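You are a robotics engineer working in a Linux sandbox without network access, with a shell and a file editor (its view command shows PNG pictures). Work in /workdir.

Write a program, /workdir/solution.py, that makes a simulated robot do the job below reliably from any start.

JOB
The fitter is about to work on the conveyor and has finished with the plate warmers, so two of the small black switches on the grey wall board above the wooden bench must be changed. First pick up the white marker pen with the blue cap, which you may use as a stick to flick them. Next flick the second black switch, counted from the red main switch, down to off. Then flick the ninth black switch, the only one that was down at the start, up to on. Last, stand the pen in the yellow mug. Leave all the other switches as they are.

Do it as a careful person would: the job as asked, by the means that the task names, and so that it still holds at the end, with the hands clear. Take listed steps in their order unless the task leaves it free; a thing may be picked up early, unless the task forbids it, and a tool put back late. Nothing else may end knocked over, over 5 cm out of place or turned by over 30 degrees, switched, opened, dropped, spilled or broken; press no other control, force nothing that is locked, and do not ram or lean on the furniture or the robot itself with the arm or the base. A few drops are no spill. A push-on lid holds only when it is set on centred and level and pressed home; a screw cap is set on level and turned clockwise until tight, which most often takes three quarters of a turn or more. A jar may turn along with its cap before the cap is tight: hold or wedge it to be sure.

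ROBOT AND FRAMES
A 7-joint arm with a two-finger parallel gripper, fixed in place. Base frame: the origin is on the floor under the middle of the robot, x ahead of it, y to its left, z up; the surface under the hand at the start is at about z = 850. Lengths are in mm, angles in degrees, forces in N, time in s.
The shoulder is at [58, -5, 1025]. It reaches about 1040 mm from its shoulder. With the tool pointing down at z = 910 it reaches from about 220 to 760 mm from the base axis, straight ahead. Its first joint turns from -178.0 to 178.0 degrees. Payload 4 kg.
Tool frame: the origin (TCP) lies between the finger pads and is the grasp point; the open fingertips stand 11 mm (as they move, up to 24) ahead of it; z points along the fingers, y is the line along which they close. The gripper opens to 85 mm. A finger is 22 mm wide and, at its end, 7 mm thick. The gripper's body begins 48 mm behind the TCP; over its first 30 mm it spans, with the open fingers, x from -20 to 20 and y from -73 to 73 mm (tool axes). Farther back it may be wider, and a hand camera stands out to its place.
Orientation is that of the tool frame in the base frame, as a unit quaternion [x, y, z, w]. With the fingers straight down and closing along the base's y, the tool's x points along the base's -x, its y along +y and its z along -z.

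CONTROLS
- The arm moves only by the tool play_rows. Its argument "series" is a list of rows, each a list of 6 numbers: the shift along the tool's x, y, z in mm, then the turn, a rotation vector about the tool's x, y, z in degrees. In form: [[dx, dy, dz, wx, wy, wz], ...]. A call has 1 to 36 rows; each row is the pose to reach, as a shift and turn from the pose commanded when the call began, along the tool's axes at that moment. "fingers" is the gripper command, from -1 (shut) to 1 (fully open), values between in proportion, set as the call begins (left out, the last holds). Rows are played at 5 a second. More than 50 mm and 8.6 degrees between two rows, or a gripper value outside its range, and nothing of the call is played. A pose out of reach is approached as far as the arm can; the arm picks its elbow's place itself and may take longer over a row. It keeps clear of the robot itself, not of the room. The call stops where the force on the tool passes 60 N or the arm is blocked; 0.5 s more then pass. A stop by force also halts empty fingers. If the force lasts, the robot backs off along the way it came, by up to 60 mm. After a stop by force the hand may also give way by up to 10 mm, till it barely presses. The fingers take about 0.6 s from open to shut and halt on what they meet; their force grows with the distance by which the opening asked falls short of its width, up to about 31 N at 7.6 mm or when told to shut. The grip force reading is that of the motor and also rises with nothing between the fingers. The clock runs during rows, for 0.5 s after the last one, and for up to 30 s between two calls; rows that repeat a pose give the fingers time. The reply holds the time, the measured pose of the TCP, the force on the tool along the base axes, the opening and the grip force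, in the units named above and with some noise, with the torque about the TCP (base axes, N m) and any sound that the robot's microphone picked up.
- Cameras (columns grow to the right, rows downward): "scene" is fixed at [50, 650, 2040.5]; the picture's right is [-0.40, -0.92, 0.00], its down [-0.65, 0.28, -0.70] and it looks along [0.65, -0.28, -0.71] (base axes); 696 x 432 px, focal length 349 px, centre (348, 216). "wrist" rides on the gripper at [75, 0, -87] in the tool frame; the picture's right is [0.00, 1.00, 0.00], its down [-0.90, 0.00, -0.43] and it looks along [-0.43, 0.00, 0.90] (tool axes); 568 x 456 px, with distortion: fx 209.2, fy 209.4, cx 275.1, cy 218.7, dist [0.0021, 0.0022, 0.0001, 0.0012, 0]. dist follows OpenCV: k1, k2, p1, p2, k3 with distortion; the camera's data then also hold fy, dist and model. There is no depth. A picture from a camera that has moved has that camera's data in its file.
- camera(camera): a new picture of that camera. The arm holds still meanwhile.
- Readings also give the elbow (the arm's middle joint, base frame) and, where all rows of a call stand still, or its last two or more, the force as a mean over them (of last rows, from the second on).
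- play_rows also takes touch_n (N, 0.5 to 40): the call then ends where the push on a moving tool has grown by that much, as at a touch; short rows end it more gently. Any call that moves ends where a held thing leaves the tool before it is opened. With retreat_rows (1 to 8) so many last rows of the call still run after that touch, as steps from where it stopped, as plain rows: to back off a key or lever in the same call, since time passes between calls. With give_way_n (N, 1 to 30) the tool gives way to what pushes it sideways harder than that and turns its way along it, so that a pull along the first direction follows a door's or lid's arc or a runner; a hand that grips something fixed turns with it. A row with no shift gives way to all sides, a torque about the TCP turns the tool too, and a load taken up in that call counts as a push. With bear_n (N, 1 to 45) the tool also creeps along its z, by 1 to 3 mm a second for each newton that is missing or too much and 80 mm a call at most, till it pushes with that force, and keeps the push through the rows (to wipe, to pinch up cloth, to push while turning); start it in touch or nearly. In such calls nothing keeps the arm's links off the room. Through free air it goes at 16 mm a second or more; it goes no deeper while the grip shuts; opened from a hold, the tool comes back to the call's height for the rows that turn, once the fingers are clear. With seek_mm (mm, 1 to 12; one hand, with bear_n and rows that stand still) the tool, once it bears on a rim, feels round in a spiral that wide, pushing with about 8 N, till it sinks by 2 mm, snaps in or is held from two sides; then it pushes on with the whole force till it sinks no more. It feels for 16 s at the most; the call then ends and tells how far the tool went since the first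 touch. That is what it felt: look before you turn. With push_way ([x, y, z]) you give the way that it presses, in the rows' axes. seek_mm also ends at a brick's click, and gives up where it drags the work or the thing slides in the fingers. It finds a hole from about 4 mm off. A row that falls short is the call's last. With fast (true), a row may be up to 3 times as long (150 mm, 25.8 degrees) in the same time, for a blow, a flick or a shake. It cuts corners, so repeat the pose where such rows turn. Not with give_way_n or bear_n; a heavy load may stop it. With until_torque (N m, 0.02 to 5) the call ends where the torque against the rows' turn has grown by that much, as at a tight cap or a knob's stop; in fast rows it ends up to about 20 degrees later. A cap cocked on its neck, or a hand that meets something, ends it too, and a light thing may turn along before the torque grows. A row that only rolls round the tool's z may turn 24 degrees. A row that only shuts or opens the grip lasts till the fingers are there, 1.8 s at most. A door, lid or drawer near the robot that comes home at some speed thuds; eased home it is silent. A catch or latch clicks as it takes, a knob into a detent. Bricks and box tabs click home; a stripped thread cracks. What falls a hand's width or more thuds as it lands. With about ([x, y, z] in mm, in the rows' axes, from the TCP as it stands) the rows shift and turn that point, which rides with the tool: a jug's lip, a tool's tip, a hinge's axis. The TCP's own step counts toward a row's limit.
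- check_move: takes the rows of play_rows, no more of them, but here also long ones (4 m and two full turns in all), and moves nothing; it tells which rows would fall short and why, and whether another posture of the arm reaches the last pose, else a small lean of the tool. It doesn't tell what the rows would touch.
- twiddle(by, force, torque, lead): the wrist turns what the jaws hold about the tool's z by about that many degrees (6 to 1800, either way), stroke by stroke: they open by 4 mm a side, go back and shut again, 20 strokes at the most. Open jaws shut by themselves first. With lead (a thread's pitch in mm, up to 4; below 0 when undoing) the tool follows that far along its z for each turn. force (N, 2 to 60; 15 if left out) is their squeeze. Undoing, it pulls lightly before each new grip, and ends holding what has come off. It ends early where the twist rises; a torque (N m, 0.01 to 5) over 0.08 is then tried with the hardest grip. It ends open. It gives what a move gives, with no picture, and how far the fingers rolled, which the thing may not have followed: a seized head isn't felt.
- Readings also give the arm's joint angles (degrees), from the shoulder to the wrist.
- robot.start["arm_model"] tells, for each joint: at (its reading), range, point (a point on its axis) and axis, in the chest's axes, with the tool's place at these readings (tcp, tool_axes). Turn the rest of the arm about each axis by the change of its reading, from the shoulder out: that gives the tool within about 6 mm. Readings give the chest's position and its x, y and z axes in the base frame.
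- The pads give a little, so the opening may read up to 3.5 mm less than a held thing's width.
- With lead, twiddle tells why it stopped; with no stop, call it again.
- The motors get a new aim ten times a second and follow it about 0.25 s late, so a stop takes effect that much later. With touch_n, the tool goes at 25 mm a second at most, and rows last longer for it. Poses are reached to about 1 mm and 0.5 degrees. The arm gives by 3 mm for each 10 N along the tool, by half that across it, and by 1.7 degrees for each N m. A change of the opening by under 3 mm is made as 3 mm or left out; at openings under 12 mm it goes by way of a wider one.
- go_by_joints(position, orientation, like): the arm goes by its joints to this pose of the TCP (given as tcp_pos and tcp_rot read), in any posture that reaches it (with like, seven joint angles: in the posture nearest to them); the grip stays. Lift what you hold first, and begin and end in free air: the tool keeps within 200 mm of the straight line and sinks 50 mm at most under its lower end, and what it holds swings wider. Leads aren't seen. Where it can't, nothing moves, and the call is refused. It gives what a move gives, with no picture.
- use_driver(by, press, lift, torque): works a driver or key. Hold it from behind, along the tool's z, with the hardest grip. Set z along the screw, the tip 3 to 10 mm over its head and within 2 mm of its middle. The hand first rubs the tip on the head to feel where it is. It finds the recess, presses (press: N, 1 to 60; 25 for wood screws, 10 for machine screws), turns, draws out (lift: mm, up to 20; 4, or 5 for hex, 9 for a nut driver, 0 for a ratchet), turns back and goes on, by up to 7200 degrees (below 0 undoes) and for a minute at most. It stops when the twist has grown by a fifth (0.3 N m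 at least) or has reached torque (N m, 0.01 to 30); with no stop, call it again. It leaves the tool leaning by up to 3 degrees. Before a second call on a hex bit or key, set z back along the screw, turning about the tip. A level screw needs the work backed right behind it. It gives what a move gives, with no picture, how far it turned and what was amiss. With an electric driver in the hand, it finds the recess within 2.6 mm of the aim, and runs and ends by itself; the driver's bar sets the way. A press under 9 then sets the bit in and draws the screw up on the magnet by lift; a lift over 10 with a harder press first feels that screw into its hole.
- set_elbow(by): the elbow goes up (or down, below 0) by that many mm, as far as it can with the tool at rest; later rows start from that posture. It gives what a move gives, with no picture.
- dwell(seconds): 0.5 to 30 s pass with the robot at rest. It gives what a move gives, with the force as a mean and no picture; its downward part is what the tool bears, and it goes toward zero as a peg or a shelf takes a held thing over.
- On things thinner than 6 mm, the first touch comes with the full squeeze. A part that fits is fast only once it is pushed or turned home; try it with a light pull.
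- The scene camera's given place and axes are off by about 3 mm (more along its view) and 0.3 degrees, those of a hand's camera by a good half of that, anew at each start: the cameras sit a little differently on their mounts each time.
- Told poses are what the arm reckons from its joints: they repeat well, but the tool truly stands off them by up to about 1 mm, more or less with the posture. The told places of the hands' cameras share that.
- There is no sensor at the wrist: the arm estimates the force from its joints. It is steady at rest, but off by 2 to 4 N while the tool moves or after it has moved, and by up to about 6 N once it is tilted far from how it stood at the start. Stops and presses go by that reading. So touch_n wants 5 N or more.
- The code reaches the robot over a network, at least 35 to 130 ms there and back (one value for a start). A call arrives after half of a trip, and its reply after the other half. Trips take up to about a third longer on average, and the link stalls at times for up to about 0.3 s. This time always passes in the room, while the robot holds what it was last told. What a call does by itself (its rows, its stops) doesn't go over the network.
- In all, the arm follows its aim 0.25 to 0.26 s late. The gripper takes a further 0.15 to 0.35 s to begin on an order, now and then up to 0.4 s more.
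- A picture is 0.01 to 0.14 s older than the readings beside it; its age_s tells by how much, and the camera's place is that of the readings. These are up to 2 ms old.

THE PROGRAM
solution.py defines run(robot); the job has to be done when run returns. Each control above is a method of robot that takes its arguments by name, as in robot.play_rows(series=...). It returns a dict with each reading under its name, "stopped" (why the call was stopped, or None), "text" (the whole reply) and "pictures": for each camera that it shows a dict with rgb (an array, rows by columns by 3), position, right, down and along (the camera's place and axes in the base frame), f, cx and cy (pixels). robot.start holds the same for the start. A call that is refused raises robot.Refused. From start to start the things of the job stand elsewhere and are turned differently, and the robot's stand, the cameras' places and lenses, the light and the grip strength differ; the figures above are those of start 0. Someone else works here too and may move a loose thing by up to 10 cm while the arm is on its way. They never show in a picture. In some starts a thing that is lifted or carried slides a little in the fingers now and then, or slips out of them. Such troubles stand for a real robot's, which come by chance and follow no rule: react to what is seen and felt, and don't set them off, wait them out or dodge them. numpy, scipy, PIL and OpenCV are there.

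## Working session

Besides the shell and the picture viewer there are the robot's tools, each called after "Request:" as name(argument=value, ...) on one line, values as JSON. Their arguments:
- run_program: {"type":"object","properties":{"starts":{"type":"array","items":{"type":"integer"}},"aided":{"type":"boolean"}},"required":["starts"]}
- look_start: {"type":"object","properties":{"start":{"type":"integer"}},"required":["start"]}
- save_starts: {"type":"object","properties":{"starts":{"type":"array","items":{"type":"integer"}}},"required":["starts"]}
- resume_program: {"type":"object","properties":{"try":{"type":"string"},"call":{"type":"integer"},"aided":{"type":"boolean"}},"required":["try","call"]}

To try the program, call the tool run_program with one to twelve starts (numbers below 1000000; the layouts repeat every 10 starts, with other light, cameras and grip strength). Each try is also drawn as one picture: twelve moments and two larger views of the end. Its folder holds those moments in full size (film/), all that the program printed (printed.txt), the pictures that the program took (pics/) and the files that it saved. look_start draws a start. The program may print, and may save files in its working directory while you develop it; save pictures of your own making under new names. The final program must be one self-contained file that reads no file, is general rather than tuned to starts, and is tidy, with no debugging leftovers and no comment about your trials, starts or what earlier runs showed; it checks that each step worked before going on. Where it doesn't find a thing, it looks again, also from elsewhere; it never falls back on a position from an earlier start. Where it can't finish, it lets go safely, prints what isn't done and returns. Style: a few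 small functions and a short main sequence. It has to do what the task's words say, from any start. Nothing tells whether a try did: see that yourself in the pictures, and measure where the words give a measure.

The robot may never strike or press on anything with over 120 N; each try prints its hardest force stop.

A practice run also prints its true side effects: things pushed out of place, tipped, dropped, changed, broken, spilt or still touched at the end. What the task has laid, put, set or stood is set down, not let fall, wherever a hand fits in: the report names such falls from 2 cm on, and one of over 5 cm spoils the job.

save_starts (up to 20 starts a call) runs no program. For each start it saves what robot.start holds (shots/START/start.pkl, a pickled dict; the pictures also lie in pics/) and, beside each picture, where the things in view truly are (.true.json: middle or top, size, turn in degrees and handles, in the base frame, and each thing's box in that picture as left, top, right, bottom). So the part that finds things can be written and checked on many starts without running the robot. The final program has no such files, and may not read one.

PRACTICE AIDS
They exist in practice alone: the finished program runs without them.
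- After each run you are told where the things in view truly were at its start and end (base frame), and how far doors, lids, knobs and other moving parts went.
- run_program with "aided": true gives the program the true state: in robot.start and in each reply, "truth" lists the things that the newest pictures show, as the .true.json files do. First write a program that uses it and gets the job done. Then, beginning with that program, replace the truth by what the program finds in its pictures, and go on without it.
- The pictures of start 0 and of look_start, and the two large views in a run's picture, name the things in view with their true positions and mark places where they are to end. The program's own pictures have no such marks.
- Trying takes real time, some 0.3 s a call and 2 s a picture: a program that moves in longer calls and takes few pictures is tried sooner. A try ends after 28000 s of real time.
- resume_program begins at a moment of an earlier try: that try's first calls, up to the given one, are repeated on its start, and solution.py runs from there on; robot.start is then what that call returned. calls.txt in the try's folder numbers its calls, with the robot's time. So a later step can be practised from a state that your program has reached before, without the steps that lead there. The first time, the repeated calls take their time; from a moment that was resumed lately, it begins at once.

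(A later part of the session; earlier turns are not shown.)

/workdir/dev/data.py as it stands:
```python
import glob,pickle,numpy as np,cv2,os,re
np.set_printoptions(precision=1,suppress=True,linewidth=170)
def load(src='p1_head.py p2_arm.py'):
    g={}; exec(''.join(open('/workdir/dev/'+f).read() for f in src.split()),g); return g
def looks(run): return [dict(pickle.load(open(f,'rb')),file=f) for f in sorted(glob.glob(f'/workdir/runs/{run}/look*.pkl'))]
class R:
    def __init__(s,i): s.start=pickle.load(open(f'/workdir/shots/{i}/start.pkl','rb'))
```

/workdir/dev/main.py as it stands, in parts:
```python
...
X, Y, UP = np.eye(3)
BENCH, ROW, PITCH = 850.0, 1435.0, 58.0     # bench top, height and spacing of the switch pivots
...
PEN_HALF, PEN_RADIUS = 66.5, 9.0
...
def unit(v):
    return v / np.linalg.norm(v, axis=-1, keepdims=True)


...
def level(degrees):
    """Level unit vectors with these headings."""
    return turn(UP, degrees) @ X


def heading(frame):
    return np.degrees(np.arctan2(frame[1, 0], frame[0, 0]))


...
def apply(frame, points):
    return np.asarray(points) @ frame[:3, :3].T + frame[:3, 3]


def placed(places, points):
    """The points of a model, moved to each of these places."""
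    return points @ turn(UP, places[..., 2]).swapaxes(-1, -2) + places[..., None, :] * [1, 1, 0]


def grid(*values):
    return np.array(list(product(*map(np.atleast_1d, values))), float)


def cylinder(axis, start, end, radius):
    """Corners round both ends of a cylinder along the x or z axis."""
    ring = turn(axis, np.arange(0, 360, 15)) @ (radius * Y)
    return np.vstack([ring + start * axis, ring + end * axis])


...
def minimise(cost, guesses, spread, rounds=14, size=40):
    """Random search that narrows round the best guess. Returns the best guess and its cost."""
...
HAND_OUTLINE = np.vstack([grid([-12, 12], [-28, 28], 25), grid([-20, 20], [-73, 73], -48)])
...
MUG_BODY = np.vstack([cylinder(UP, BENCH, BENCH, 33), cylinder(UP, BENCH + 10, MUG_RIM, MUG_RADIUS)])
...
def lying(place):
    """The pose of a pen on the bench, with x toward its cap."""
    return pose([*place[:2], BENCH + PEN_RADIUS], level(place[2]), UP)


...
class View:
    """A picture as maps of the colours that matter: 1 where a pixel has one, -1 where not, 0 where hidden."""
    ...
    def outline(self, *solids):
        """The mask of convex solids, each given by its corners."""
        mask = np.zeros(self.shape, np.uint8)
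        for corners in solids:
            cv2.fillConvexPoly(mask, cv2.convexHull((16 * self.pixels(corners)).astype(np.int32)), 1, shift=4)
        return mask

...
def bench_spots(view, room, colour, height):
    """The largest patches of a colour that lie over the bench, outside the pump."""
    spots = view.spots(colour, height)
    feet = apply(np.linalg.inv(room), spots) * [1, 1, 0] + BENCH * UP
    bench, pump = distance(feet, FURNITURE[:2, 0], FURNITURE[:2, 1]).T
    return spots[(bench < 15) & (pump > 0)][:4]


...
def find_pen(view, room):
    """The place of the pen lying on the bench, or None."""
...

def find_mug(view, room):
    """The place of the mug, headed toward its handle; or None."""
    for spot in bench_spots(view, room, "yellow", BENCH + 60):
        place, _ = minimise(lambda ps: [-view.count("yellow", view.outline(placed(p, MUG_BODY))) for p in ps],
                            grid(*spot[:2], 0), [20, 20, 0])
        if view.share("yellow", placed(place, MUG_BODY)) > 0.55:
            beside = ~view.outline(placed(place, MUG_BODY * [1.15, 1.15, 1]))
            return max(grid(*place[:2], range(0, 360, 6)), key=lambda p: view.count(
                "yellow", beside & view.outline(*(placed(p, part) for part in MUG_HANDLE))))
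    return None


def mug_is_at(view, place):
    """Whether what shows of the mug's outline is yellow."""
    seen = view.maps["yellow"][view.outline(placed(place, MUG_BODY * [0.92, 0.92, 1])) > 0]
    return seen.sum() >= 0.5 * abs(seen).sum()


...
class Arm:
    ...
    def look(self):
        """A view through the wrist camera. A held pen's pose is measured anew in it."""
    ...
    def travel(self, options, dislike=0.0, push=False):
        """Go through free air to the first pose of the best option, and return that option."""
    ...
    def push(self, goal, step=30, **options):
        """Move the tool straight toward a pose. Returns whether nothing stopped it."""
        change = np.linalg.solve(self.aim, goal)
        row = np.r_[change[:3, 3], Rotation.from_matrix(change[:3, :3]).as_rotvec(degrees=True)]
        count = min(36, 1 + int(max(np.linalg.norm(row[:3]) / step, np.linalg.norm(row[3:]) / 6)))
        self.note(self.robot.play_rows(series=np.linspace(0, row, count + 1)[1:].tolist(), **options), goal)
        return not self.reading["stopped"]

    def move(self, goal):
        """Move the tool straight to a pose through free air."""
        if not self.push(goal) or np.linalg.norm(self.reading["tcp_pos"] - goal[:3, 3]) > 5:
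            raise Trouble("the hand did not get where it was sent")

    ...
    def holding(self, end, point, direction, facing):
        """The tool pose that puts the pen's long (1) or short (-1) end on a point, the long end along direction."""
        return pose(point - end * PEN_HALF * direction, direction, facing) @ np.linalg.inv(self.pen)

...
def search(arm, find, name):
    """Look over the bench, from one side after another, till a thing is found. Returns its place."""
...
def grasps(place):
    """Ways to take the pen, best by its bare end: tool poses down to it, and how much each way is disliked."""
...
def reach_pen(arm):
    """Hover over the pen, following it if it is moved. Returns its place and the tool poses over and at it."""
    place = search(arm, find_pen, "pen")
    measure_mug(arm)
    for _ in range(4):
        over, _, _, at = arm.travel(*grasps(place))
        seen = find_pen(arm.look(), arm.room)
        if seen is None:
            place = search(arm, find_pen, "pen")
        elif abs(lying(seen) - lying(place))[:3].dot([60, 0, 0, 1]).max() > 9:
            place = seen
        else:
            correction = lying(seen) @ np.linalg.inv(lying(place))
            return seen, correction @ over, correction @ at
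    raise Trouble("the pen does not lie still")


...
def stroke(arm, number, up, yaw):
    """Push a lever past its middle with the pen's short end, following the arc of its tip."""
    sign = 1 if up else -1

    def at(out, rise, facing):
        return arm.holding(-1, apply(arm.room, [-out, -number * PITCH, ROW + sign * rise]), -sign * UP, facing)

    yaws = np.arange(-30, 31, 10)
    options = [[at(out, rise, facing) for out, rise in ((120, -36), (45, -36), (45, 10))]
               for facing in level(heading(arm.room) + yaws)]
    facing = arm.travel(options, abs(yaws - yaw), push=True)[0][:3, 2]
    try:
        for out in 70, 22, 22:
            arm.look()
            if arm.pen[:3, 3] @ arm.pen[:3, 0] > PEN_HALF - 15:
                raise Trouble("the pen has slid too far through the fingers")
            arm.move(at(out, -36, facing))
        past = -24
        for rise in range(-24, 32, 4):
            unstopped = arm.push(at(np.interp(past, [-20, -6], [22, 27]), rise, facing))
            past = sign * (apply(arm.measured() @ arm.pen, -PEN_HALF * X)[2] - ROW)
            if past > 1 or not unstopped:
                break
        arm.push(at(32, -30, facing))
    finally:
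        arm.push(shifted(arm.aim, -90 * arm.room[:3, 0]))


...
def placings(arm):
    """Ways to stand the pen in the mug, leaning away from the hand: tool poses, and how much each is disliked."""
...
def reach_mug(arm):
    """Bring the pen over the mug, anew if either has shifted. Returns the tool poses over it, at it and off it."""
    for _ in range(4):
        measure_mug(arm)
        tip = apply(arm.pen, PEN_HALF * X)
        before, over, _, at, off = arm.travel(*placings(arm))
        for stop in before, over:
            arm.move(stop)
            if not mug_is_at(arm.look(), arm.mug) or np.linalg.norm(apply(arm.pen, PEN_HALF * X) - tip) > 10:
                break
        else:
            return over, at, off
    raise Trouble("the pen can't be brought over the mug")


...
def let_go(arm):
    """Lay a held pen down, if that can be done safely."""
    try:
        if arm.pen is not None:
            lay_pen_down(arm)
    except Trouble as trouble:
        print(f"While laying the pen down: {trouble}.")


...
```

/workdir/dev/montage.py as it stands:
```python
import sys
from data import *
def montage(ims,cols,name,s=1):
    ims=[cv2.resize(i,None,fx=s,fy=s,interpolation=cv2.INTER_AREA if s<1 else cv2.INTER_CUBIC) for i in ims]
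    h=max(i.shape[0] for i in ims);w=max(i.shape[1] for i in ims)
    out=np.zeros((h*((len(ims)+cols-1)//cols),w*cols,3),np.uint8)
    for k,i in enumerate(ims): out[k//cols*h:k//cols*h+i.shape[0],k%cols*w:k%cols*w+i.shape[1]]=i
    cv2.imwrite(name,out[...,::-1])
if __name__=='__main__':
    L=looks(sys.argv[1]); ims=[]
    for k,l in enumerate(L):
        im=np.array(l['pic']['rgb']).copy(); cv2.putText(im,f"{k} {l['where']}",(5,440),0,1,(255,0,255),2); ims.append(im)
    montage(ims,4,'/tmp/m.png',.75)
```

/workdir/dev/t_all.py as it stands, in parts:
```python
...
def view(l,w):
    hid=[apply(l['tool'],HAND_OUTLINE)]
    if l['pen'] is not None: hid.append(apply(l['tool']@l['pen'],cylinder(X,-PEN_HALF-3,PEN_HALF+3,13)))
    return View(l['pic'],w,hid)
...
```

```bash
cd /workdir/dev; cat > t_mug2.py <<'E'
from data import *
g=load('main.py'); globals().update(g)
import sys
for run in sys.argv[1:]:
  for L in looks(run):
    if L['where']!='reach_mug': continue
    hidden=[apply(L['tool'],HAND_OUTLINE),apply(L['tool']@L['pen'],cylinder(X,-PEN_HALF-3,PEN_HALF+3,13))]
    v=View(L['pic'],L['white'],hidden)
    out=[]
    for d in [(0,0),(12,0),(-12,0),(0,12),(0,-12),(25,0),(-25,0),(0,25),(0,-25)]:
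        p=L['mug']+[*d,0]
        seen=v.maps['yellow'][v.outline(placed(p,MUG_BODY*[.92,.92,1]))>0]
        out.append('%.2f'%(seen.sum()/(abs(seen).sum()+1)))
    seen=v.maps['yellow'][v.outline(placed(L['mug'],MUG_BODY*[.92,.92,1]))>0]
    print(L['file'][-22:], int(abs(seen).sum()), out, apply(L['pen'],PEN_HALF*X))
E
python3 t_mug2.py 011_start1 011_start6 011_start10
```

```text
/011_start1/look16.pkl 2072 ['0.86', '0.26', '0.12', '0.71', '0.87', '-0.26', '0.01', '0.54', '0.68'] [112.7   0.   30. ]
/011_start1/look17.pkl 237 ['-0.68', '-0.97', '-0.87', '-0.92', '0.00', '-0.99', '-0.93', '-0.96', '0.00'] [112.7   0.   29.3]
/011_start1/look19.pkl 2143 ['0.88', '0.27', '0.14', '0.72', '0.91', '-0.22', '0.01', '0.56', '0.69'] [114.9   0.   33.3]
/011_start1/look20.pkl 403 ['-0.33', '-0.85', '-0.72', '-0.77', '0.00', '-0.92', '-0.85', '-0.86', '0.00'] [116.7   0.   35.4]
/011_start1/look22.pkl 2287 ['0.87', '0.35', '0.15', '0.72', '0.89', '-0.17', '0.02', '0.57', '0.72'] [115.8   0.   40. ]
/011_start1/look23.pkl 334 ['-0.16', '-0.71', '-0.72', '-0.74', '0.00', '-0.85', '-0.87', '-0.85', '0.00'] [116.    0.   41.7]
/011_start1/look25.pkl 2691 ['0.93', '0.39', '0.34', '0.81', '0.94', '-0.17', '0.11', '0.67', '0.78'] [114.1   0.   46.8]
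/011_start1/look26.pkl 1805 ['0.71', '0.08', '0.16', '0.20', '1.00', '-0.37', '-0.34', '-0.02', '1.00'] [114.1   0.   48.4]
/011_start6/look16.pkl 2182 ['0.87', '0.26', '-0.05', '0.87', '0.73', '-0.22', '-0.45', '0.73', '0.47'] [111.5   0.   29. ]
/011_start6/look17.pkl 292 ['0.90', '-0.43', '0.53', '-0.03', '0.00', '-0.70', '-0.05', '-0.35', '0.00'] [111.2   0.   29. ]
011_start10/look16.pkl 1170 ['0.75', '-0.16', '0.22', '0.84', '0.60', '-0.52', '-0.29', '0.76', '0.47'] [112.7   0.    4.5]
011_start10/look17.pkl 0 ['0.00', '0.00', '0.00', '0.00', '0.00', '0.00', '0.00', '-0.99', '0.00'] [111.8   0.    5.6]
```

```bash
cd /workdir/dev; cat > t_mug3.py <<'E'
from data import *
from montage import montage
g=load('main.py'); globals().update(g)
ims=[]
for run,ks in (('011_start1',(15,16,17)),('011_start6',(15,16,17)),('011_start10',(15,16,17))):
  Ls=looks(run)
  for k in ks:
    L=Ls[k]
    v=View(L['pic'],L['white'],[])
    im=L['pic']['rgb'].copy()
    m=v.outline(placed(L['mug'],MUG_BODY))
    c,_=cv2.findContours(m,cv2.RETR_EXTERNAL,cv2.CHAIN_APPROX_NONE)
    cv2.drawContours(im,c,-1,(255,0,255),1)
    ims.append(im)
cv2.imwrite('/workdir/dev/m3.png',cv2.resize(np.vstack([np.hstack(ims[i:i+3]) for i in (0,3,6)])[...,::-1],None,fx=.8,fy=.8,interpolation=cv2.INTER_AREA))
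E
python3 t_mug3.py
```

```text
(no output)
```

View /workdir/dev/m3.png

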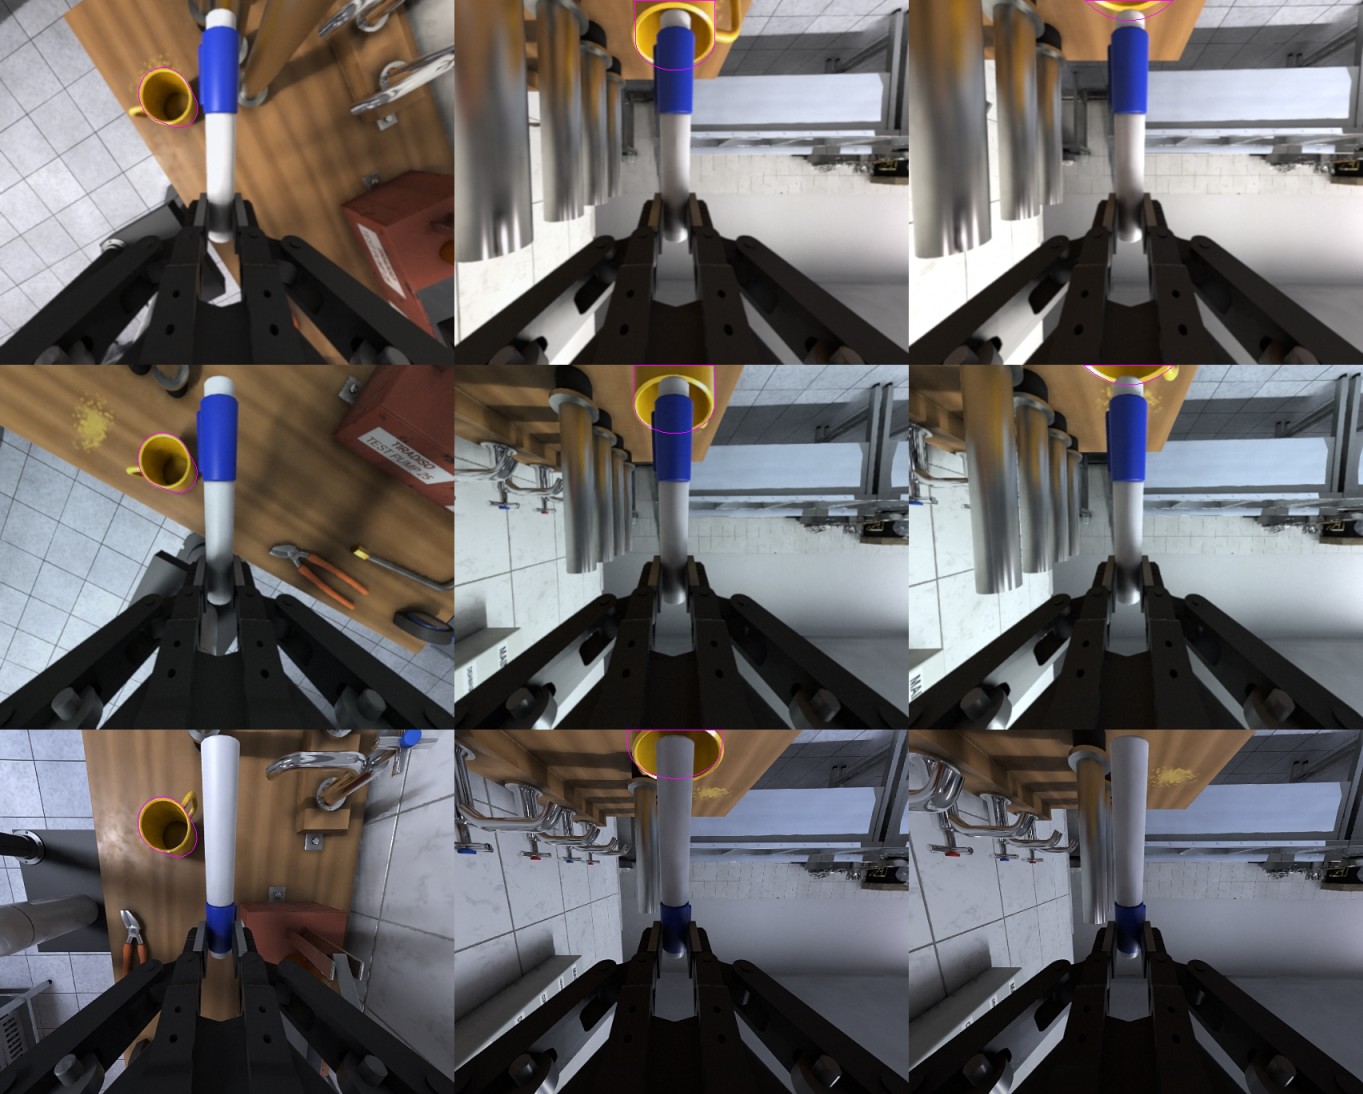

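```bash
cd /workdir/dev; cp main.py old/main_a.py; python3 - <<'E'
s=open('main.py').read()
def rep(a,b):
    global s
    assert s.count(a)==1,a
    s=s.replace(a,b)
rep('''def find_mug(view, room):
    """The place of the mug, headed toward its handle; or None."""
    for spot in bench_spots(view, room, "yellow", BENCH + 60):
        place, _ = minimise(lambda ps: [-view.count("yellow", view.outline(placed(p, MUG_BODY))) for p in ps],
                            grid(*spot[:2], 0), [20, 20, 0])
''','''def fit_mug(view, guess):
    """The place near a guess where the mug's outline covers the yellow best, and the count there."""
    place, cost = minimise(lambda ps: [-view.count("yellow", view.outline(placed(p, MUG_BODY))) for p in ps],
                           grid(*guess[:2], 0), [20, 20, 0])
    return place, -cost


def find_mug(view, room):
    """The place of the mug, headed toward its handle; or None."""
    for spot in bench_spots(view, room, "yellow", BENCH + 60):
        place, _ = fit_mug(view, spot)
''')
rep('''    """Whether what shows of the mug's outline is yellow."""
    seen = view.maps["yellow"][view.outline(placed(place, MUG_BODY * [0.92, 0.92, 1])) > 0]
    return seen.sum() >= 0.5 * abs(seen).sum()
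''','''    """Whether the mug, of which only a part need show, still stands here."""
    seen, count = fit_mug(view, place)
    return count > 300 and np.linalg.norm(seen[:2] - place[:2]) < 12
''')
open('main.py','w').write(s)
E
cat > t_mug4.py <<'E'
from data import *
g=load('main.py'); globals().update(g)
import sys
for run in sys.argv[1:]:
  for L in looks(run):
    if L['where']!='reach_mug': continue
    hidden=[apply(L['tool'],HAND_OUTLINE),apply(L['tool']@L['pen'],cylinder(X,-PEN_HALF-3,PEN_HALF+3,13))]
    v=View(L['pic'],L['white'],hidden)
    t=[x for x in (L['truth'] or []) if 'mug' in str(x.get('name'))]
    out=[]
    for d in [(0,0),(20,0),(-20,0),(0,20),(0,-20),(50,0),(0,50),(0,-50)]:
        p,c=fit_mug(v,L['mug']+[*d,0]); out.append((p[:2]-L['mug'][:2]).round().astype(int).tolist())
    print(L['file'][-22:], int(fit_mug(v,L['mug'])[1]), out, L['mug'], t[0] if t and L['file'].endswith('16.pkl') else '')
E
python3 t_mug4.py 011_start1 011_start6 011_start10
```

```text
/011_start1/look16.pkl 2153 [[1, -6], [2, -5], [1, -5], [2, -5], [2, -5], [2, -5], [1, -5], [2, -5]] [349.1 393.2 168. ] {'name': 'mug', 'centre': [334.0, 394.0, 896.0], 'size': [112.0, 78.0, 92.0], 'yaw': 165.0, 'tilt': 0, 'foot_top_z': [850.0, 942.0]}
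/011_start1/look17.pkl 32 [[-2, -10], [30, -20], [-2, -10], [-2, -10], [-2, -10], [39, -18], [-2, -10], [0, -50]] [349.1 393.2 168. ] 
/011_start1/look19.pkl 2261 [[1, -6], [1, -6], [1, -4], [1, -4], [1, -6], [1, -6], [1, -6], [1, -4]] [349.1 393.  168. ] 
/011_start1/look20.pkl 118 [[-2, -10], [-2, -10], [-2, -10], [-2, -10], [-2, -10], [-2, -10], [-2, -10], [0, -50]] [349.1 393.  168. ] 
/011_start1/look22.pkl 2407 [[2, -5], [2, -5], [2, -5], [2, -5], [2, -5], [2, -5], [2, -5], [2, -6]] [348.7 392.6 168. ] 
/011_start1/look23.pkl 117 [[-1, -9], [-1, -9], [0, -9], [-1, -9], [-1, -9], [41, -27], [-1, -9], [0, -50]] [348.7 392.6 168. ] 
/011_start1/look25.pkl 2941 [[1, -5], [1, -3], [1, -5], [1, -4], [1, -3], [1, -3], [1, -3], [1, -3]] [348.8 393.  168. ] 
/011_start1/look26.pkl 1482 [[-2, -10], [-1, -10], [-1, -10], [-1, -10], [-1, -10], [-1, -9], [-1, -10], [-1, -10]] [348.8 393.  168. ] 
/011_start6/look16.pkl 2101 [[1, 6], [1, 6], [2, 7], [2, 7], [2, 7], [1, 6], [2, 7], [1, 6]] [391.3 222.4 126. ] {'name': 'mug', 'centre': [382.0, 234.0, 896.0], 'size': [112.0, 78.0, 92.0], 'yaw': 127.0, 'tilt': 0, 'foot_top_z': [850.0, 942.0]}
/011_start6/look17.pkl 387 [[-4, -1], [-4, -2], [-4, -2], [-4, -1], [-4, -2], [69, -39], [-4, -2], [-4, -1]] [391.3 222.4 126. ] 
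011_start10/look16.pkl 1385 [[-2, 9], [-2, 9], [-2, 9], [-2, 9], [-2, 9], [-2, 9], [-2, 9], [-2, 9]] [373.1 170.9  54. ] {'name': 'mug', 'centre': [382.0, 186.0, 896.0], 'size': [112.0, 78.0, 92.0], 'yaw': 53.0, 'tilt': 0, 'foot_top_z': [850.0, 942.0]}
011_start10/look17.pkl 0 [[0, 0], [20, 0], [-20, 0], [15, -13], [0, -20], [50, 0], [3, 11], [0, -50]] [373.1 170.9  54. ] 
```

```bash
cd /workdir/dev; python3 - <<'E'
s=open('main.py').read()
def rep(a,b):
    global s
    assert s.count(a)==1,a
    s=s.replace(a,b)
rep("np.linalg.norm(seen[:2] - place[:2]) < 12","np.linalg.norm(seen[:2] - place[:2]) < 15")
rep('''        for stop in before, over:
            arm.move(stop)
            if not mug_is_at(arm.look(), arm.mug) or np.linalg.norm(apply(arm.pen, PEN_HALF * X) - tip) > 10:
                break
        else:
            return over, at, off
''','''        if mug_is_at(arm.look(), arm.mug):
            arm.move(over)
            arm.look()
            if np.linalg.norm(apply(arm.pen, PEN_HALF * X) - tip) < 10:
                return over, at, off
''')
rep("before, over, _, at, off = arm.travel(*placings(arm))","_, over, _, at, off = arm.travel(*placings(arm))")
rep('''    def at(out, rise, facing):
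        return arm.holding(-1, apply(arm.room, [-out, -number * PITCH, ROW + sign * rise]), -sign * UP, facing)

    yaws = np.arange(-30, 31, 10)
    options = [[at(out, rise, facing) for out, rise in ((120, -36), (45, -36), (45, 10))]
               for facing in level(heading(arm.room) + yaws)]
    facing = arm.travel(options, abs(yaws - yaw), push=True)[0][:3, 2]
    try:
        for out in 70, 22, 22:
''','''    def at(out, rise, facing):
        end = apply(arm.room, [-out, -number * PITCH, ROW + sign * rise])
        return arm.holding(-1, end, unit(-sign * UP - 0.18 * facing), facing)   # leaning, it bears on the very tip

    yaws = np.arange(-30, 31, 10)
    options = [[at(out, rise, facing) for out, rise in ((120, -36), (45, -36), (45, 10))]
               for facing in level(heading(arm.room) + yaws)]
    facing = unit(arm.travel(options, abs(yaws - yaw), push=True)[0][:3, 2] * [1, 1, 0])
    try:
        for out in 70, 24, 24:
''')
rep("np.interp(past, [-20, -6], [22, 27])","np.interp(past, [-20, -6], [24, 30])")
rep("arm.push(at(32, -30, facing))","arm.push(at(34, -30, facing))")
rep('''        except Trouble as trouble:
            print(f"Trouble: {trouble}.")''','''        except (Trouble, robot.Refused) as trouble:
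            print(f"Trouble: {trouble}.")''')
rep('''    except Trouble as trouble:
        print(f"While laying''','''    except (Trouble, arm.robot.Refused) as trouble:
        print(f"While laying''')
rep('''        over, _, _, at = arm.travel(*grasps(place))
        seen = find_pen(arm.look(), arm.room)
        if seen is None:
            place = search(arm, find_pen, "pen")
        elif abs(lying(seen) - lying(place))[:3].dot([60, 0, 0, 1]).max() > 9:
            place = seen
''','''        over, _, _, at = arm.travel(*grasps(place))
        view = arm.look()
        seen, mug = find_pen(view, arm.room), find_mug(view, arm.room)
        if mug is not None and np.linalg.norm(mug[:2] - arm.mug[:2]) > 20:
            arm.mug = mug
        elif seen is None:
            place = search(arm, find_pen, "pen")
        elif abs(lying(seen) - lying(place))[:3].dot([60, 0, 0, 1]).max() > 9:
            place = seen
''')
rep('"""Hover over the pen, following it if it is moved. Returns its place and the tool poses over and at it."""','"""Hover over the pen, anew if it or the mug is moved. Returns its place and the tool poses over and at it."""')
open('main.py','w').write(s)
E
cat > t_mug5.py <<'E'
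from data import *
g=load('main.py'); globals().update(g)
import sys
for run in sys.argv[1:]:
  for L in looks(run):
    if L['where']!='reach_pen': continue
    v=View(L['pic'],L['white'],[apply(L['tool'],HAND_OUTLINE)])
    print(L['file'][-22:], find_mug(v,L['room']), L['mug'])
E
python3 t_mug5.py 011_start1 011_start6 011_start10; cat main.py wrap.py > ../solution.py
```

```text
/011_start1/look04.pkl None [349.2 392.9 168. ]
/011_start6/look04.pkl None [391.7 221.9 126. ]
011_start10/look04.pkl None [370.5 171.7  54. ]
```

Request:
run_program(starts=[1,8,9], aided=true)

```text
start 1: the program ran to its end; ended at 167 s after 111 calls; force stops 0; side effects: none; picture: runs/012_start1/film.png
truly, at the start (base frame, mm): marker pen middle [473.0, 116.0, 859.0], turned -123.0 degrees; conveyor breaker middle [700.0, 334.0, 1443.0], turned to 60.0 degrees (shut 0.0, open 60.0); warmers breaker middle [700.0, -72.0, 1427.0], turned to -0.0 degrees (shut 0.0, open 60.0); mug middle [334.0, 394.0, 896.0], turned 165.0 degrees; test pump lever middle [630.0, -173.0, 1160.0], turned to -0.0 degrees (shut 0.0, open 30.0); test pump bleed switch middle [539.0, -270.0, 900.0], turned to -0.0 degrees (shut 0.0, open 90.0); water pump pliers middle [310.0, -99.0, 858.0], turned 85.0 degrees; bench breaker middle [700.0, -130.0, 1443.0], turned to 60.0 degrees (shut 0.0, open 60.0); potwash breaker middle [700.0, -14.0, 1443.0], turned to 60.0 degrees (shut 0.0, open 60.0); crushers breaker middle [700.0, -188.0, 1443.0], turned to 60.0 degrees (shut 0.0, open 60.0); tape measure middle [320.0, -350.0, 883.0], turned -60.0 degrees; lift breaker middle [700.0, 44.0, 1443.0], turned to 60.0 degrees (shut 0.0, open 60.0); baler breaker middle [700.0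, -246.0, 1443.0], turned to 60.0 degrees (shut 0.0, open 60.0); cold tap middle [649.0, 235.0, 936.0], turned -90.0 degrees; cutlery breaker middle [700.0, 102.0, 1443.0], turned to 60.0 degrees (shut 0.0, open 60.0)
truly, at the end (base frame, mm): marker pen middle [352.0, 409.0, 923.0], turned -92.0 degrees; conveyor breaker middle [700.0, 334.0, 1427.0], turned to -0.0 degrees (shut 0.0, open 60.0); warmers breaker middle [700.0, -72.0, 1443.0], turned to 60.0 degrees (shut 0.0, open 60.0); mug middle [334.0, 394.0, 896.0], turned 165.0 degrees; standpipe middle [480.0, 345.0, 985.0], turned 0.0 degrees; standpipe middle [480.0, 420.0, 985.0], turned 0.0 degrees; standpipe middle [480.0, 495.0, 985.0], turned 0.0 degrees; cold tap middle [649.0, 235.0, 936.0], turned -90.0 degrees; standpipe middle [480.0, 570.0, 985.0], turned 0.0 degrees; hot tap middle [649.0, 345.0, 936.0], turned -90.0 degrees; cold tap middle [649.0, 455.0, 936.0], turned -90.0 degrees; water pump pliers middle [310.0, -99.0, 858.0], turned 85.0 degrees
truly, parts that move: conveyor breaker turns from 0 (shut) to 60 (open) degrees: 60 at the start, -0 to 60 on the way, -0 at the end; warmers breaker turns from 0 (shut) to 60 (open) degrees: -0 at the start, -0 to 60 on the way, 60 at the end; test pump lever turns from 0 (shut) to 30 (open) degrees: -0 at the start, -0 to -0 on the way, -0 at the end; test pump bleed switch turns from 0 (shut) to 90 (open) degrees: -0 at the start, -0 to -0 on the way, -0 at the end; bench breaker turns from 0 (shut) to 60 (open) degrees: 60 at the start, 60 to 60 on the way, 60 at the end; potwash breaker turns from 0 (shut) to 60 (open) degrees: 60 at the start, 60 to 60 on the way, 60 at the end; crushers breaker turns from 0 (shut) to 60 (open) degrees: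 60 at the start, 60 to 60 on the way, 60 at the end; lift breaker turns from 0 (shut) to 60 (open) degrees: 60 at the start, 60 to 60 on the way, 60 at the end
 STOP 56.2 stopped in row 7: the force on the tool changed by as much a [490.8, 146.5, 872.1] [-0.4, -0.9, -0.6]
 lower -3.4 True
 stroke True 21/24/1 21/25/6 21/25/11 20/26/12 20/26/16 19/27/19 16/29/18 9/32/18 -10/30/4 [8, 13, -34, 88, 138, 30, -130]
 stroke True -23/24/-6 -23/24/-16 -22/24/-21 -22/24/-26 -21/24/-29 5/26/4 [45, 3, 74, 84, -70, 42, -111]
 hold t121 [37.0, 17.0] 2 -> [37.0, 19.0] 5
 hold t134 [37.0, 19.0] 5 -> [36.0, 22.0] 11
 STOP 152.4 stopped in row 26: the force on the tool changed by as much  [349.6, 394.9, 965.4] [0.1, -1.0, 1.8]
 lower -2.0 True
Done: second switch off, ninth switch on, pen in the mug.

start 8: the program ran to its end; ended at 148 s after 106 calls; force stops 0; side effects: none; picture: runs/012_start8/film.png
truly, at the start (base frame, mm): marker pen middle [499.0, -7.0, 859.0], turned 37.0 degrees; conveyor breaker middle [750.0, 234.0, 1443.0], turned to 60.0 degrees (shut 0.0, open 60.0); warmers breaker middle [750.0, -172.0, 1427.0], turned to -0.0 degrees (shut 0.0, open 60.0); mug middle [418.0, 230.0, 896.0], turned 44.0 degrees; standpipe middle [530.0, 245.0, 985.0], turned 0.0 degrees; water pump pliers middle [360.0, -199.0, 858.0], turned 85.0 degrees; standpipe middle [530.0, 320.0, 985.0], turned 0.0 degrees; cold tap middle [699.0, 135.0, 936.0], turned -90.0 degrees; test pump lever middle [680.0, -273.0, 1160.0], turned to -0.0 degrees (shut 0.0, open 30.0); standpipe middle [530.0, 395.0, 985.0], turned 0.0 degrees
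truly, at the end (base frame, mm): marker pen middle [408.0, 233.0, 921.0], turned -89.0 degrees; conveyor breaker middle [750.0, 234.0, 1427.0], turned to -0.0 degrees (shut 0.0, open 60.0); warmers breaker middle [750.0, -172.0, 1443.0], turned to 60.0 degrees (shut 0.0, open 60.0); mug middle [418.0, 230.0, 896.0], turned 44.0 degrees; standpipe middle [530.0, 245.0, 985.0], turned 0.0 degrees; standpipe middle [530.0, 320.0, 985.0], turned 0.0 degrees; standpipe middle [530.0, 395.0, 985.0], turned 0.0 degrees; water pump pliers middle [360.0, -199.0, 858.0], turned 85.0 degrees; cold tap middle [699.0, 135.0, 936.0], turned -90.0 degrees; standpipe middle [530.0, 470.0, 985.0], turned 0.0 degrees; hot tap middle [699.0, 245.0, 936.0], turned -90.0 degrees
truly, parts that move: conveyor breaker turns from 0 (shut) to 60 (open) degrees: 60 at the start, -0 to 60 on the way, -0 at the end; warmers breaker turns from 0 (shut) to 60 (open) degrees: -0 at the start, -0 to 60 on the way, 60 at the end; test pump lever turns from 0 (shut) to 30 (open) degrees: -0 at the start, -0 to -0 on the way, -0 at the end; extractor breaker turns from 0 (shut) to 60 (open) degrees: 60 at the start, 60 to 60 on the way, 60 at the end; disposer breaker turns from 0 (shut) to 60 (open) degrees: 60 at the start, 60 to 60 on the way, 60 at the end; glasswashers breaker turns from 0 (shut) to 60 (open) degrees: 60 at the start, 60 to 60 on the way, 60 at the end; cutlery breaker turns from 0 (shut) to 60 (open) degrees: 60 at the start, 60 to 60 on the way, 60 at the end; dishwasher breaker turns from 0 (shut) to 60 (open) degrees: 60 at the start, 60 to 60 on the way, 60 at the end
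 STOP 37.8 stopped in row 7: the force on the tool changed by as much a [468.2, -31.3, 872.2] [0.3, -0.2, -0.7]
 lower -3.1 True
 follow failed 49.5
 stroke True 21/24/3 20/25/7 19/26/9 16/28/11 11/29/9 6/31/8 -4/30/-1 [38, 15, 6, 82, -62, -36, 62]
 stroke True -23/24/-4 -23/24/-9 -22/24/-13 -22/25/-18 -7/23/0 -0/29/0 3/30/-0 [-10, 10, 22, 76, -68, 34, -114]
 hold t110 [35.0, 17.0] 0 -> [39.0, 19.0] 4
 STOP 135.8 stopped in row 26: the force on the tool changed by as much  [406.1, 219.3, 965.4] [-1.4, 0.7, -0.2]
 lower -3.5 True
Done: second switch off, ninth switch on, pen in the mug.

start 9: the program ran to its end; ended at 246 s after 196 calls; force stops 0; side effects: none; picture: runs/012_start9/film.png
truly, at the start (base frame, mm): marker pen middle [394.0, -229.0, 859.0], turned -56.0 degrees; conveyor breaker middle [696.0, -294.0, 1443.0], turned to 60.0 degrees (shut 0.0, open 60.0); warmers breaker middle [409.0, -581.0, 1427.0], turned to -0.0 degrees (shut 0.0, open 60.0); mug middle [420.0, -21.0, 896.0], turned 133.0 degrees; standpipe middle [548.0, -131.0, 985.0], turned -45.0 degrees; standpipe middle [601.0, -78.0, 985.0], turned -45.0 degrees; standpipe middle [654.0, -25.0, 985.0], turned -45.0 degrees; standpipe middle [707.0, 28.0, 985.0], turned -45.0 degrees; hot tap middle [667.0, -250.0, 936.0], turned -135.0 degrees; cold tap middle [589.0, -328.0, 936.0], turned -135.0 degrees
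truly, at the end (base frame, mm): marker pen middle [523.0, -535.0, 860.0], turned 58.0 degrees; conveyor breaker middle [696.0, -294.0, 1443.0], turned to 60.0 degrees (shut 0.0, open 60.0); warmers breaker middle [409.0, -581.0, 1427.0], turned to -0.0 degrees (shut 0.0, open 60.0); mug middle [420.0, -21.0, 896.0], turned 133.0 degrees; water pump pliers middle [114.0, -325.0, 858.0], turned 40.0 degrees; standpipe middle [548.0, -131.0, 985.0], turned -45.0 degrees; standpipe middle [601.0, -78.0, 985.0], turned -45.0 degrees
truly, parts that move: conveyor breaker turns from 0 (shut) to 60 (open) degrees: 60 at the start, 60 to 60 on the way, 60 at the end; warmers breaker turns from 0 (shut) to 60 (open) degrees: -0 at the start, -0 to -0 on the way, -0 at the end; dishwasher breaker turns from 0 (shut) to 60 (open) degrees: 60 at the start, 60 to 60 on the way, 60 at the end; main breaker turns from 0 (shut) to 60 (open) degrees: 60 at the start, 60 to 60 on the way, 60 at the end; test pump lever turns from 0 (shut) to 30 (open) degrees: -0 at the start, -0 to -0 on the way, -0 at the end; glasswashers breaker turns from 0 (shut) to 60 (open) degrees: 60 at the start, 60 to 60 on the way, 60 at the end; cutlery breaker turns from 0 (shut) to 60 (open) degrees: 60 at the start, 60 to 60 on the way, 60 at the end; extractor breaker turns from 0 (shut) to 60 (open) degrees: 60 at the start, 60 to 60 on the way, 60 at the end
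 STOP 35.7 stopped in row 7: the force on the tool changed by as much a [368.8, -196.5, 874.4] [0.1, 0.5, 2.1]
 lower -2.8 True
 STOP 46.5 the held thing left the tool; the commanded pose is now the  [468.9, -329.1, 1217.8] [-3.3, 1.7, 2.5]
Trouble: the pen slipped out of the fingers.
Trouble: the pen is not to be seen on the bench.
Trouble: the pen is not to be seen on the bench.
Trouble: the pen is not to be seen on the bench.
Trouble: the pen is not to be seen on the bench.
Trouble: the pen is not to be seen on the bench.
Trouble: the pen is not to be seen on the bench.
Trouble: the pen is not to be seen on the bench.
Not done: flick the second switch down; flick the ninth switch up; stand the pen in the mug
```

View /workdir/runs/012_start9/film.png

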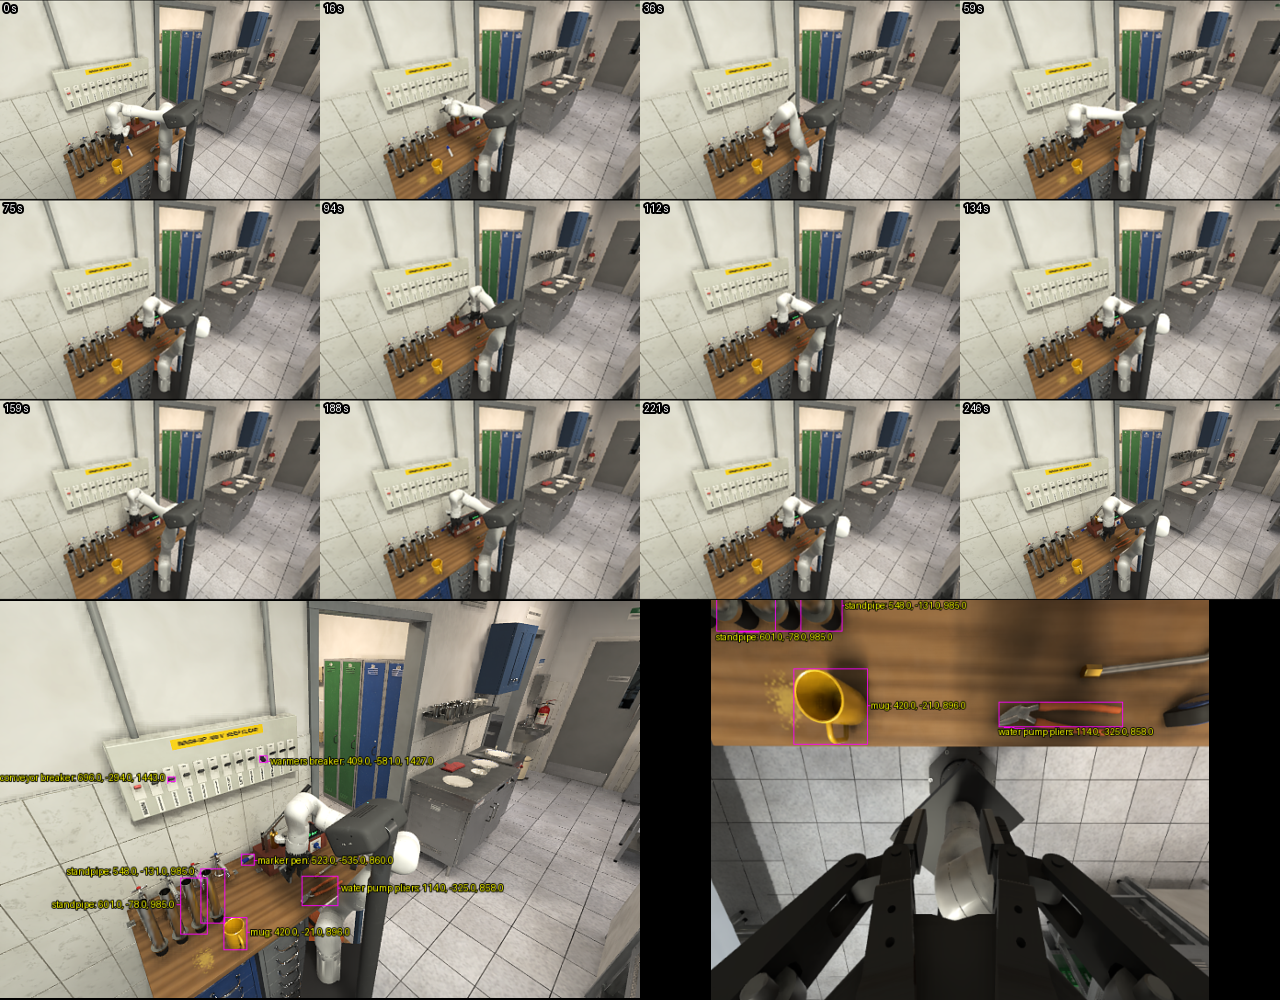

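```bash
cd /workdir/dev; head -c 3500 ../runs/012_start9/calls.txt | cut -c1-150 | sed -n 20,60p; cat > t.py <<'E'
from data import *
g=load('main.py'); globals().update(g)
Ls=looks('012_start9')
room=Ls[-1]['room']; print(apply(np.linalg.inv(room),[523,-535,860]), apply(np.linalg.inv(room),[469,-329,1218]),apply(np.linalg.inv(room),[394,-229,859]),apply(np.linalg.inv(room),[0,0,0]))
print([ (i,L['where']) for i,L in enumerate(Ls)][:14])
ims=[L['pic']['rgb'] for L in Ls[6:13]][-6:]
cv2.imwrite('m3.png',cv2.resize(np.vstack([np.hstack(ims[i:i+3]) for i in (0,3)])[...,::-1],None,fx=.8,fy=.8,interpolation=cv2.INTER_AREA))
E
python3 t.py
```

```text
20 29.6 s play_rows
21 29.7 s camera
22 33.3 s play_rows
23 33.4 s camera
24 35.7 s play_rows
25 36.5 s play_rows
26 38.7 s play_rows
27 39.9 s play_rows
28 40.0 s camera
29 44.2 s go_by_joints
30 46.5 s go_by_joints
31 48.9 s play_rows
32 51.5 s go_by_joints
33 53.3 s go_by_joints
34 55.3 s go_by_joints
35 56.1 s play_rows
36 56.2 s camera
37 58.8 s go_by_joints
38 59.6 s play_rows
39 59.7 s camera
40 61.7 s go_by_joints
41 63.5 s go_by_joints
42 64.2 s play_rows
43 64.3 s camera
44 67.3 s go_by_joints
45 68.4 s go_by_joints
46 69.4 s go_by_joints
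47 70.2 s play_rows
48 70.3 s camera
49 73.0 s go_by_joints
50 74.2 s go_by_joints
51 75.5 s go_by_joints
52 76.3 s play_rows
53 76.4 s camera
54 78.2 s play_rows
55 80.0 s go_by_joints
56 81.9 s go_by_joints
57 82.9 s go_by_joints
58 83.7 s play_rows
59 83.8 s camera
60 85.9 s go_by_joints
[  33.  -406.9  860. ] [-150.9 -299.5 1218. ] [-274.7 -281.9  859. ] [-715.1 -398.9    0. ]
[(0, 'survey_board'), (1, 'search'), (2, 'search'), (3, 'look_into_mug'), (4, 'reach_pen'), (5, 'pick_pen'), (6, 'pick_pen'), (7, 'search'), (8, 'search'), (9, 'search'), (10, 'search'), (11, 'search'), (12, 'search'), (13, 'search')]
```

View /workdir/dev/m3.png

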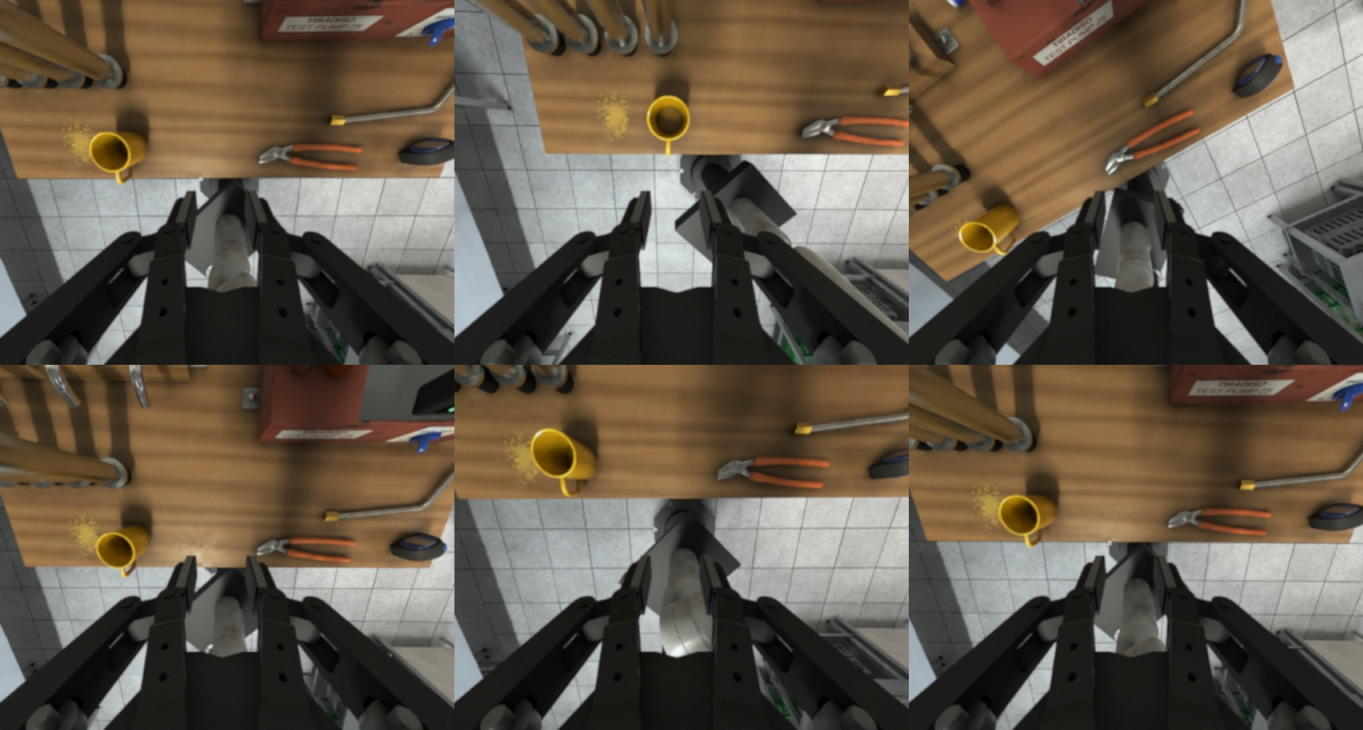

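```bash
cd /workdir/dev; cat > t.py <<'E'
from data import *
g=load('main.py'); globals().update(g)
ims=[]
for run in '012_start9','012_start8','012_start1':
  Ls=looks(run)
  for L in Ls[5:8]:
    t=[x for x in L['truth'] if 'pen' in x['name']]
    r=L['reading']
    print(run,L['where'],r['t'],r['width'],r['gripper_force'],L['hold'],None if L['pen'] is None else (L['pen'][:3,3],np.degrees(np.arcsin(L['pen'][2,0])).round()), [(apply(np.linalg.inv(L['tool']),x['centre']),x['yaw'],x['tilt']) for x in t], L['tool'][:3,2])
    ims.append(L['pic']['rgb'][:330,130:430])
cv2.imwrite('m3.png',np.vstack([np.hstack([ims[i] for i in (0,1,3,4)]),np.hstack([ims[i] for i in (5,6,7,8)])])[...,::-1])
E
python3 t.py; grep -h -i "STOP\|slip\|left the tool" ../runs/00[78]_start[189]/printed.txt | head -20
```

```text
012_start9 pick_pen 33.3 38.2 0.1 None None [(array([36.6, -1.7, 49.7]), -56.0, 23)] [ 0.1 -0.1 -1. ]
012_start9 pick_pen 39.9 17.6 43.6 (np.True_, np.float64(18.072291832580426)) (array([38.6,  0. , 25.6]), np.float64(10.0)) [(array([36.9, -1.9, 25.2]), -55.0, 23)] [ 0.1 -0.1 -1. ]
012_start9 search 56.1 38.2 0.1 (np.True_, np.float64(18.072291832580426)) None [(array([373.4,  74.8, 376.8]), 58.0, 157)] [ 0.1 -0.1 -1. ]
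012_start8 pick_pen 35.3 37.5 0.0 None None [(array([39.6, -0.4, 40.7]), 37.0, 23)] [ 0. -0. -1.]
012_start8 pick_pen 42.1 17.6 38.5 (np.True_, np.float64(15.999532036782368)) (array([38.7,  0. , 16.3]), np.float64(-0.0)) [(array([39.5, -1.4, 15.8]), 37.0, 22)] [ 0. -0. -1.]
012_start8 stroke 56.4 17.6 38.6 (np.True_, np.float64(15.999532036782368)) (array([38.8,  0. , 16.3]), np.float64(1.0)) [(array([38.6, -2.2, 15.9]), -180.0, 100)] [1.  0.  0.2]
012_start1 pick_pen 53.5 38.1 0.0 None None [(array([34.8, -1.6, 40.9]), -123.0, 23)] [-0.  0. -1.]
012_start1 pick_pen 60.7 17.6 40.1 (np.True_, np.float64(15.599907504745689)) (array([38.3,  0. , 14.2]), np.float64(-3.0)) [(array([35. , -1.9, 15.4]), -122.0, 23)] [-0.  0. -1.]
012_start1 stroke 71.0 17.6 39.1 (np.True_, np.float64(15.599907504745689)) (array([38. ,  0. , 16.7]), np.float64(0.0)) [(array([36.8, -2.2, 17.4]), -160.0, 95)] [0.9 0.3 0.1]
STOP 30.8 stopped in row 7: the force on the tool changed by as much as was asked; the commanded pose now lies on the row's line, as far along as the tool got [449.8, 80.5, 873.9] [-0.8, -0.7, -0.1]
STOP 35.2 stopped in row 4: the held thing left the tool; the commanded pose is now the measured one [441.8, 68.3, 966.6] [-0.4, 1.5, -1.7]
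    raise PenLost("the pen slipped out of the fingers")
<run_path>.PenLost: the pen slipped out of the fingers
STOP 30.5 stopped in row 7: the force on the tool changed by [449.9, 81.1, 873.9] [-0.9, -0.7, -0.5]
[-20 -20 20 F-0][-16 -20 20 F-6][-12 -19 19 F-16][-8 -19 19 F-17][-4 -19 18 F-17][0 -19 17 F-18][4 -19 16 F-18][8 -19 14 F-17][12 -19 13 F-18]STOP 83.0 stopped in row 1: the arm was blocked; the command [676.7, -74.8, 1309.7] [-1.0, -1.3, -5.4]
[16 -19 11 F-5]STOP 84.5 stopped in row 2: the arm was blocked; the command [677.1, -74.6, 1310.4] [-1.7, -0.6, -5.8]
[20 -19 9 F-6]STOP 86.0 stopped in row 2: the arm was blocked; the command [677.0, -76.4, 1310.9] [-1.7, 0.4, -5.1]
[24 -19 8 F-5]STOP 87.6 stopped in row 2: the arm was blocked; the command [677.0, -76.4, 1311.3] [0.4, -1.4, -5.4]
STOP 118.5 stopped in row 12: the force on the tool changed b [347.4, 390.1, 1032.9] [-0.8, -2.2, 0.2]
STOP 30.1 stopped in row 7: the force on the tool changed by [467.4, -28.0, 874.7] [-0.1, -0.6, 0.1]
STOP 34.6 stopped in row 4: the held thing left the tool; th [461.6, -20.7, 961.2] [0.6, 0.4, -1.8]
the pen slipped out of the fingers
STOP 47.7 stopped in row 7: the force on the tool changed by [475.2, -53.6, 874.5] [-0.1, -0.9, 0.3]
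STOP 131.2 stopped in row 26: the force on the tool changed b [405.8, 214.7, 958.0] [-2.5, 0.0, -0.8]
STOP 28.4 stopped in row 7: the force on the tool changed by [369.8, -193.9, 874.2] [1.3, 1.8, 1.8]
STOP 33.0 stopped in row 4: the held thing left the tool; th [362.6, -181.5, 965.8] [2.6, 0.7, 0.8]
the pen slipped out of the fingers
STOP 47.9 stopped in row 7: the force on the tool changed by [349.7, -165.1, 875.1] [0.9, 0.7, 0.8]
STOP 129.9 stopped in row 26: the force on the tool changed b [430.0, -36.0, 962.4] [2.0, 3.7, 1.1]
```

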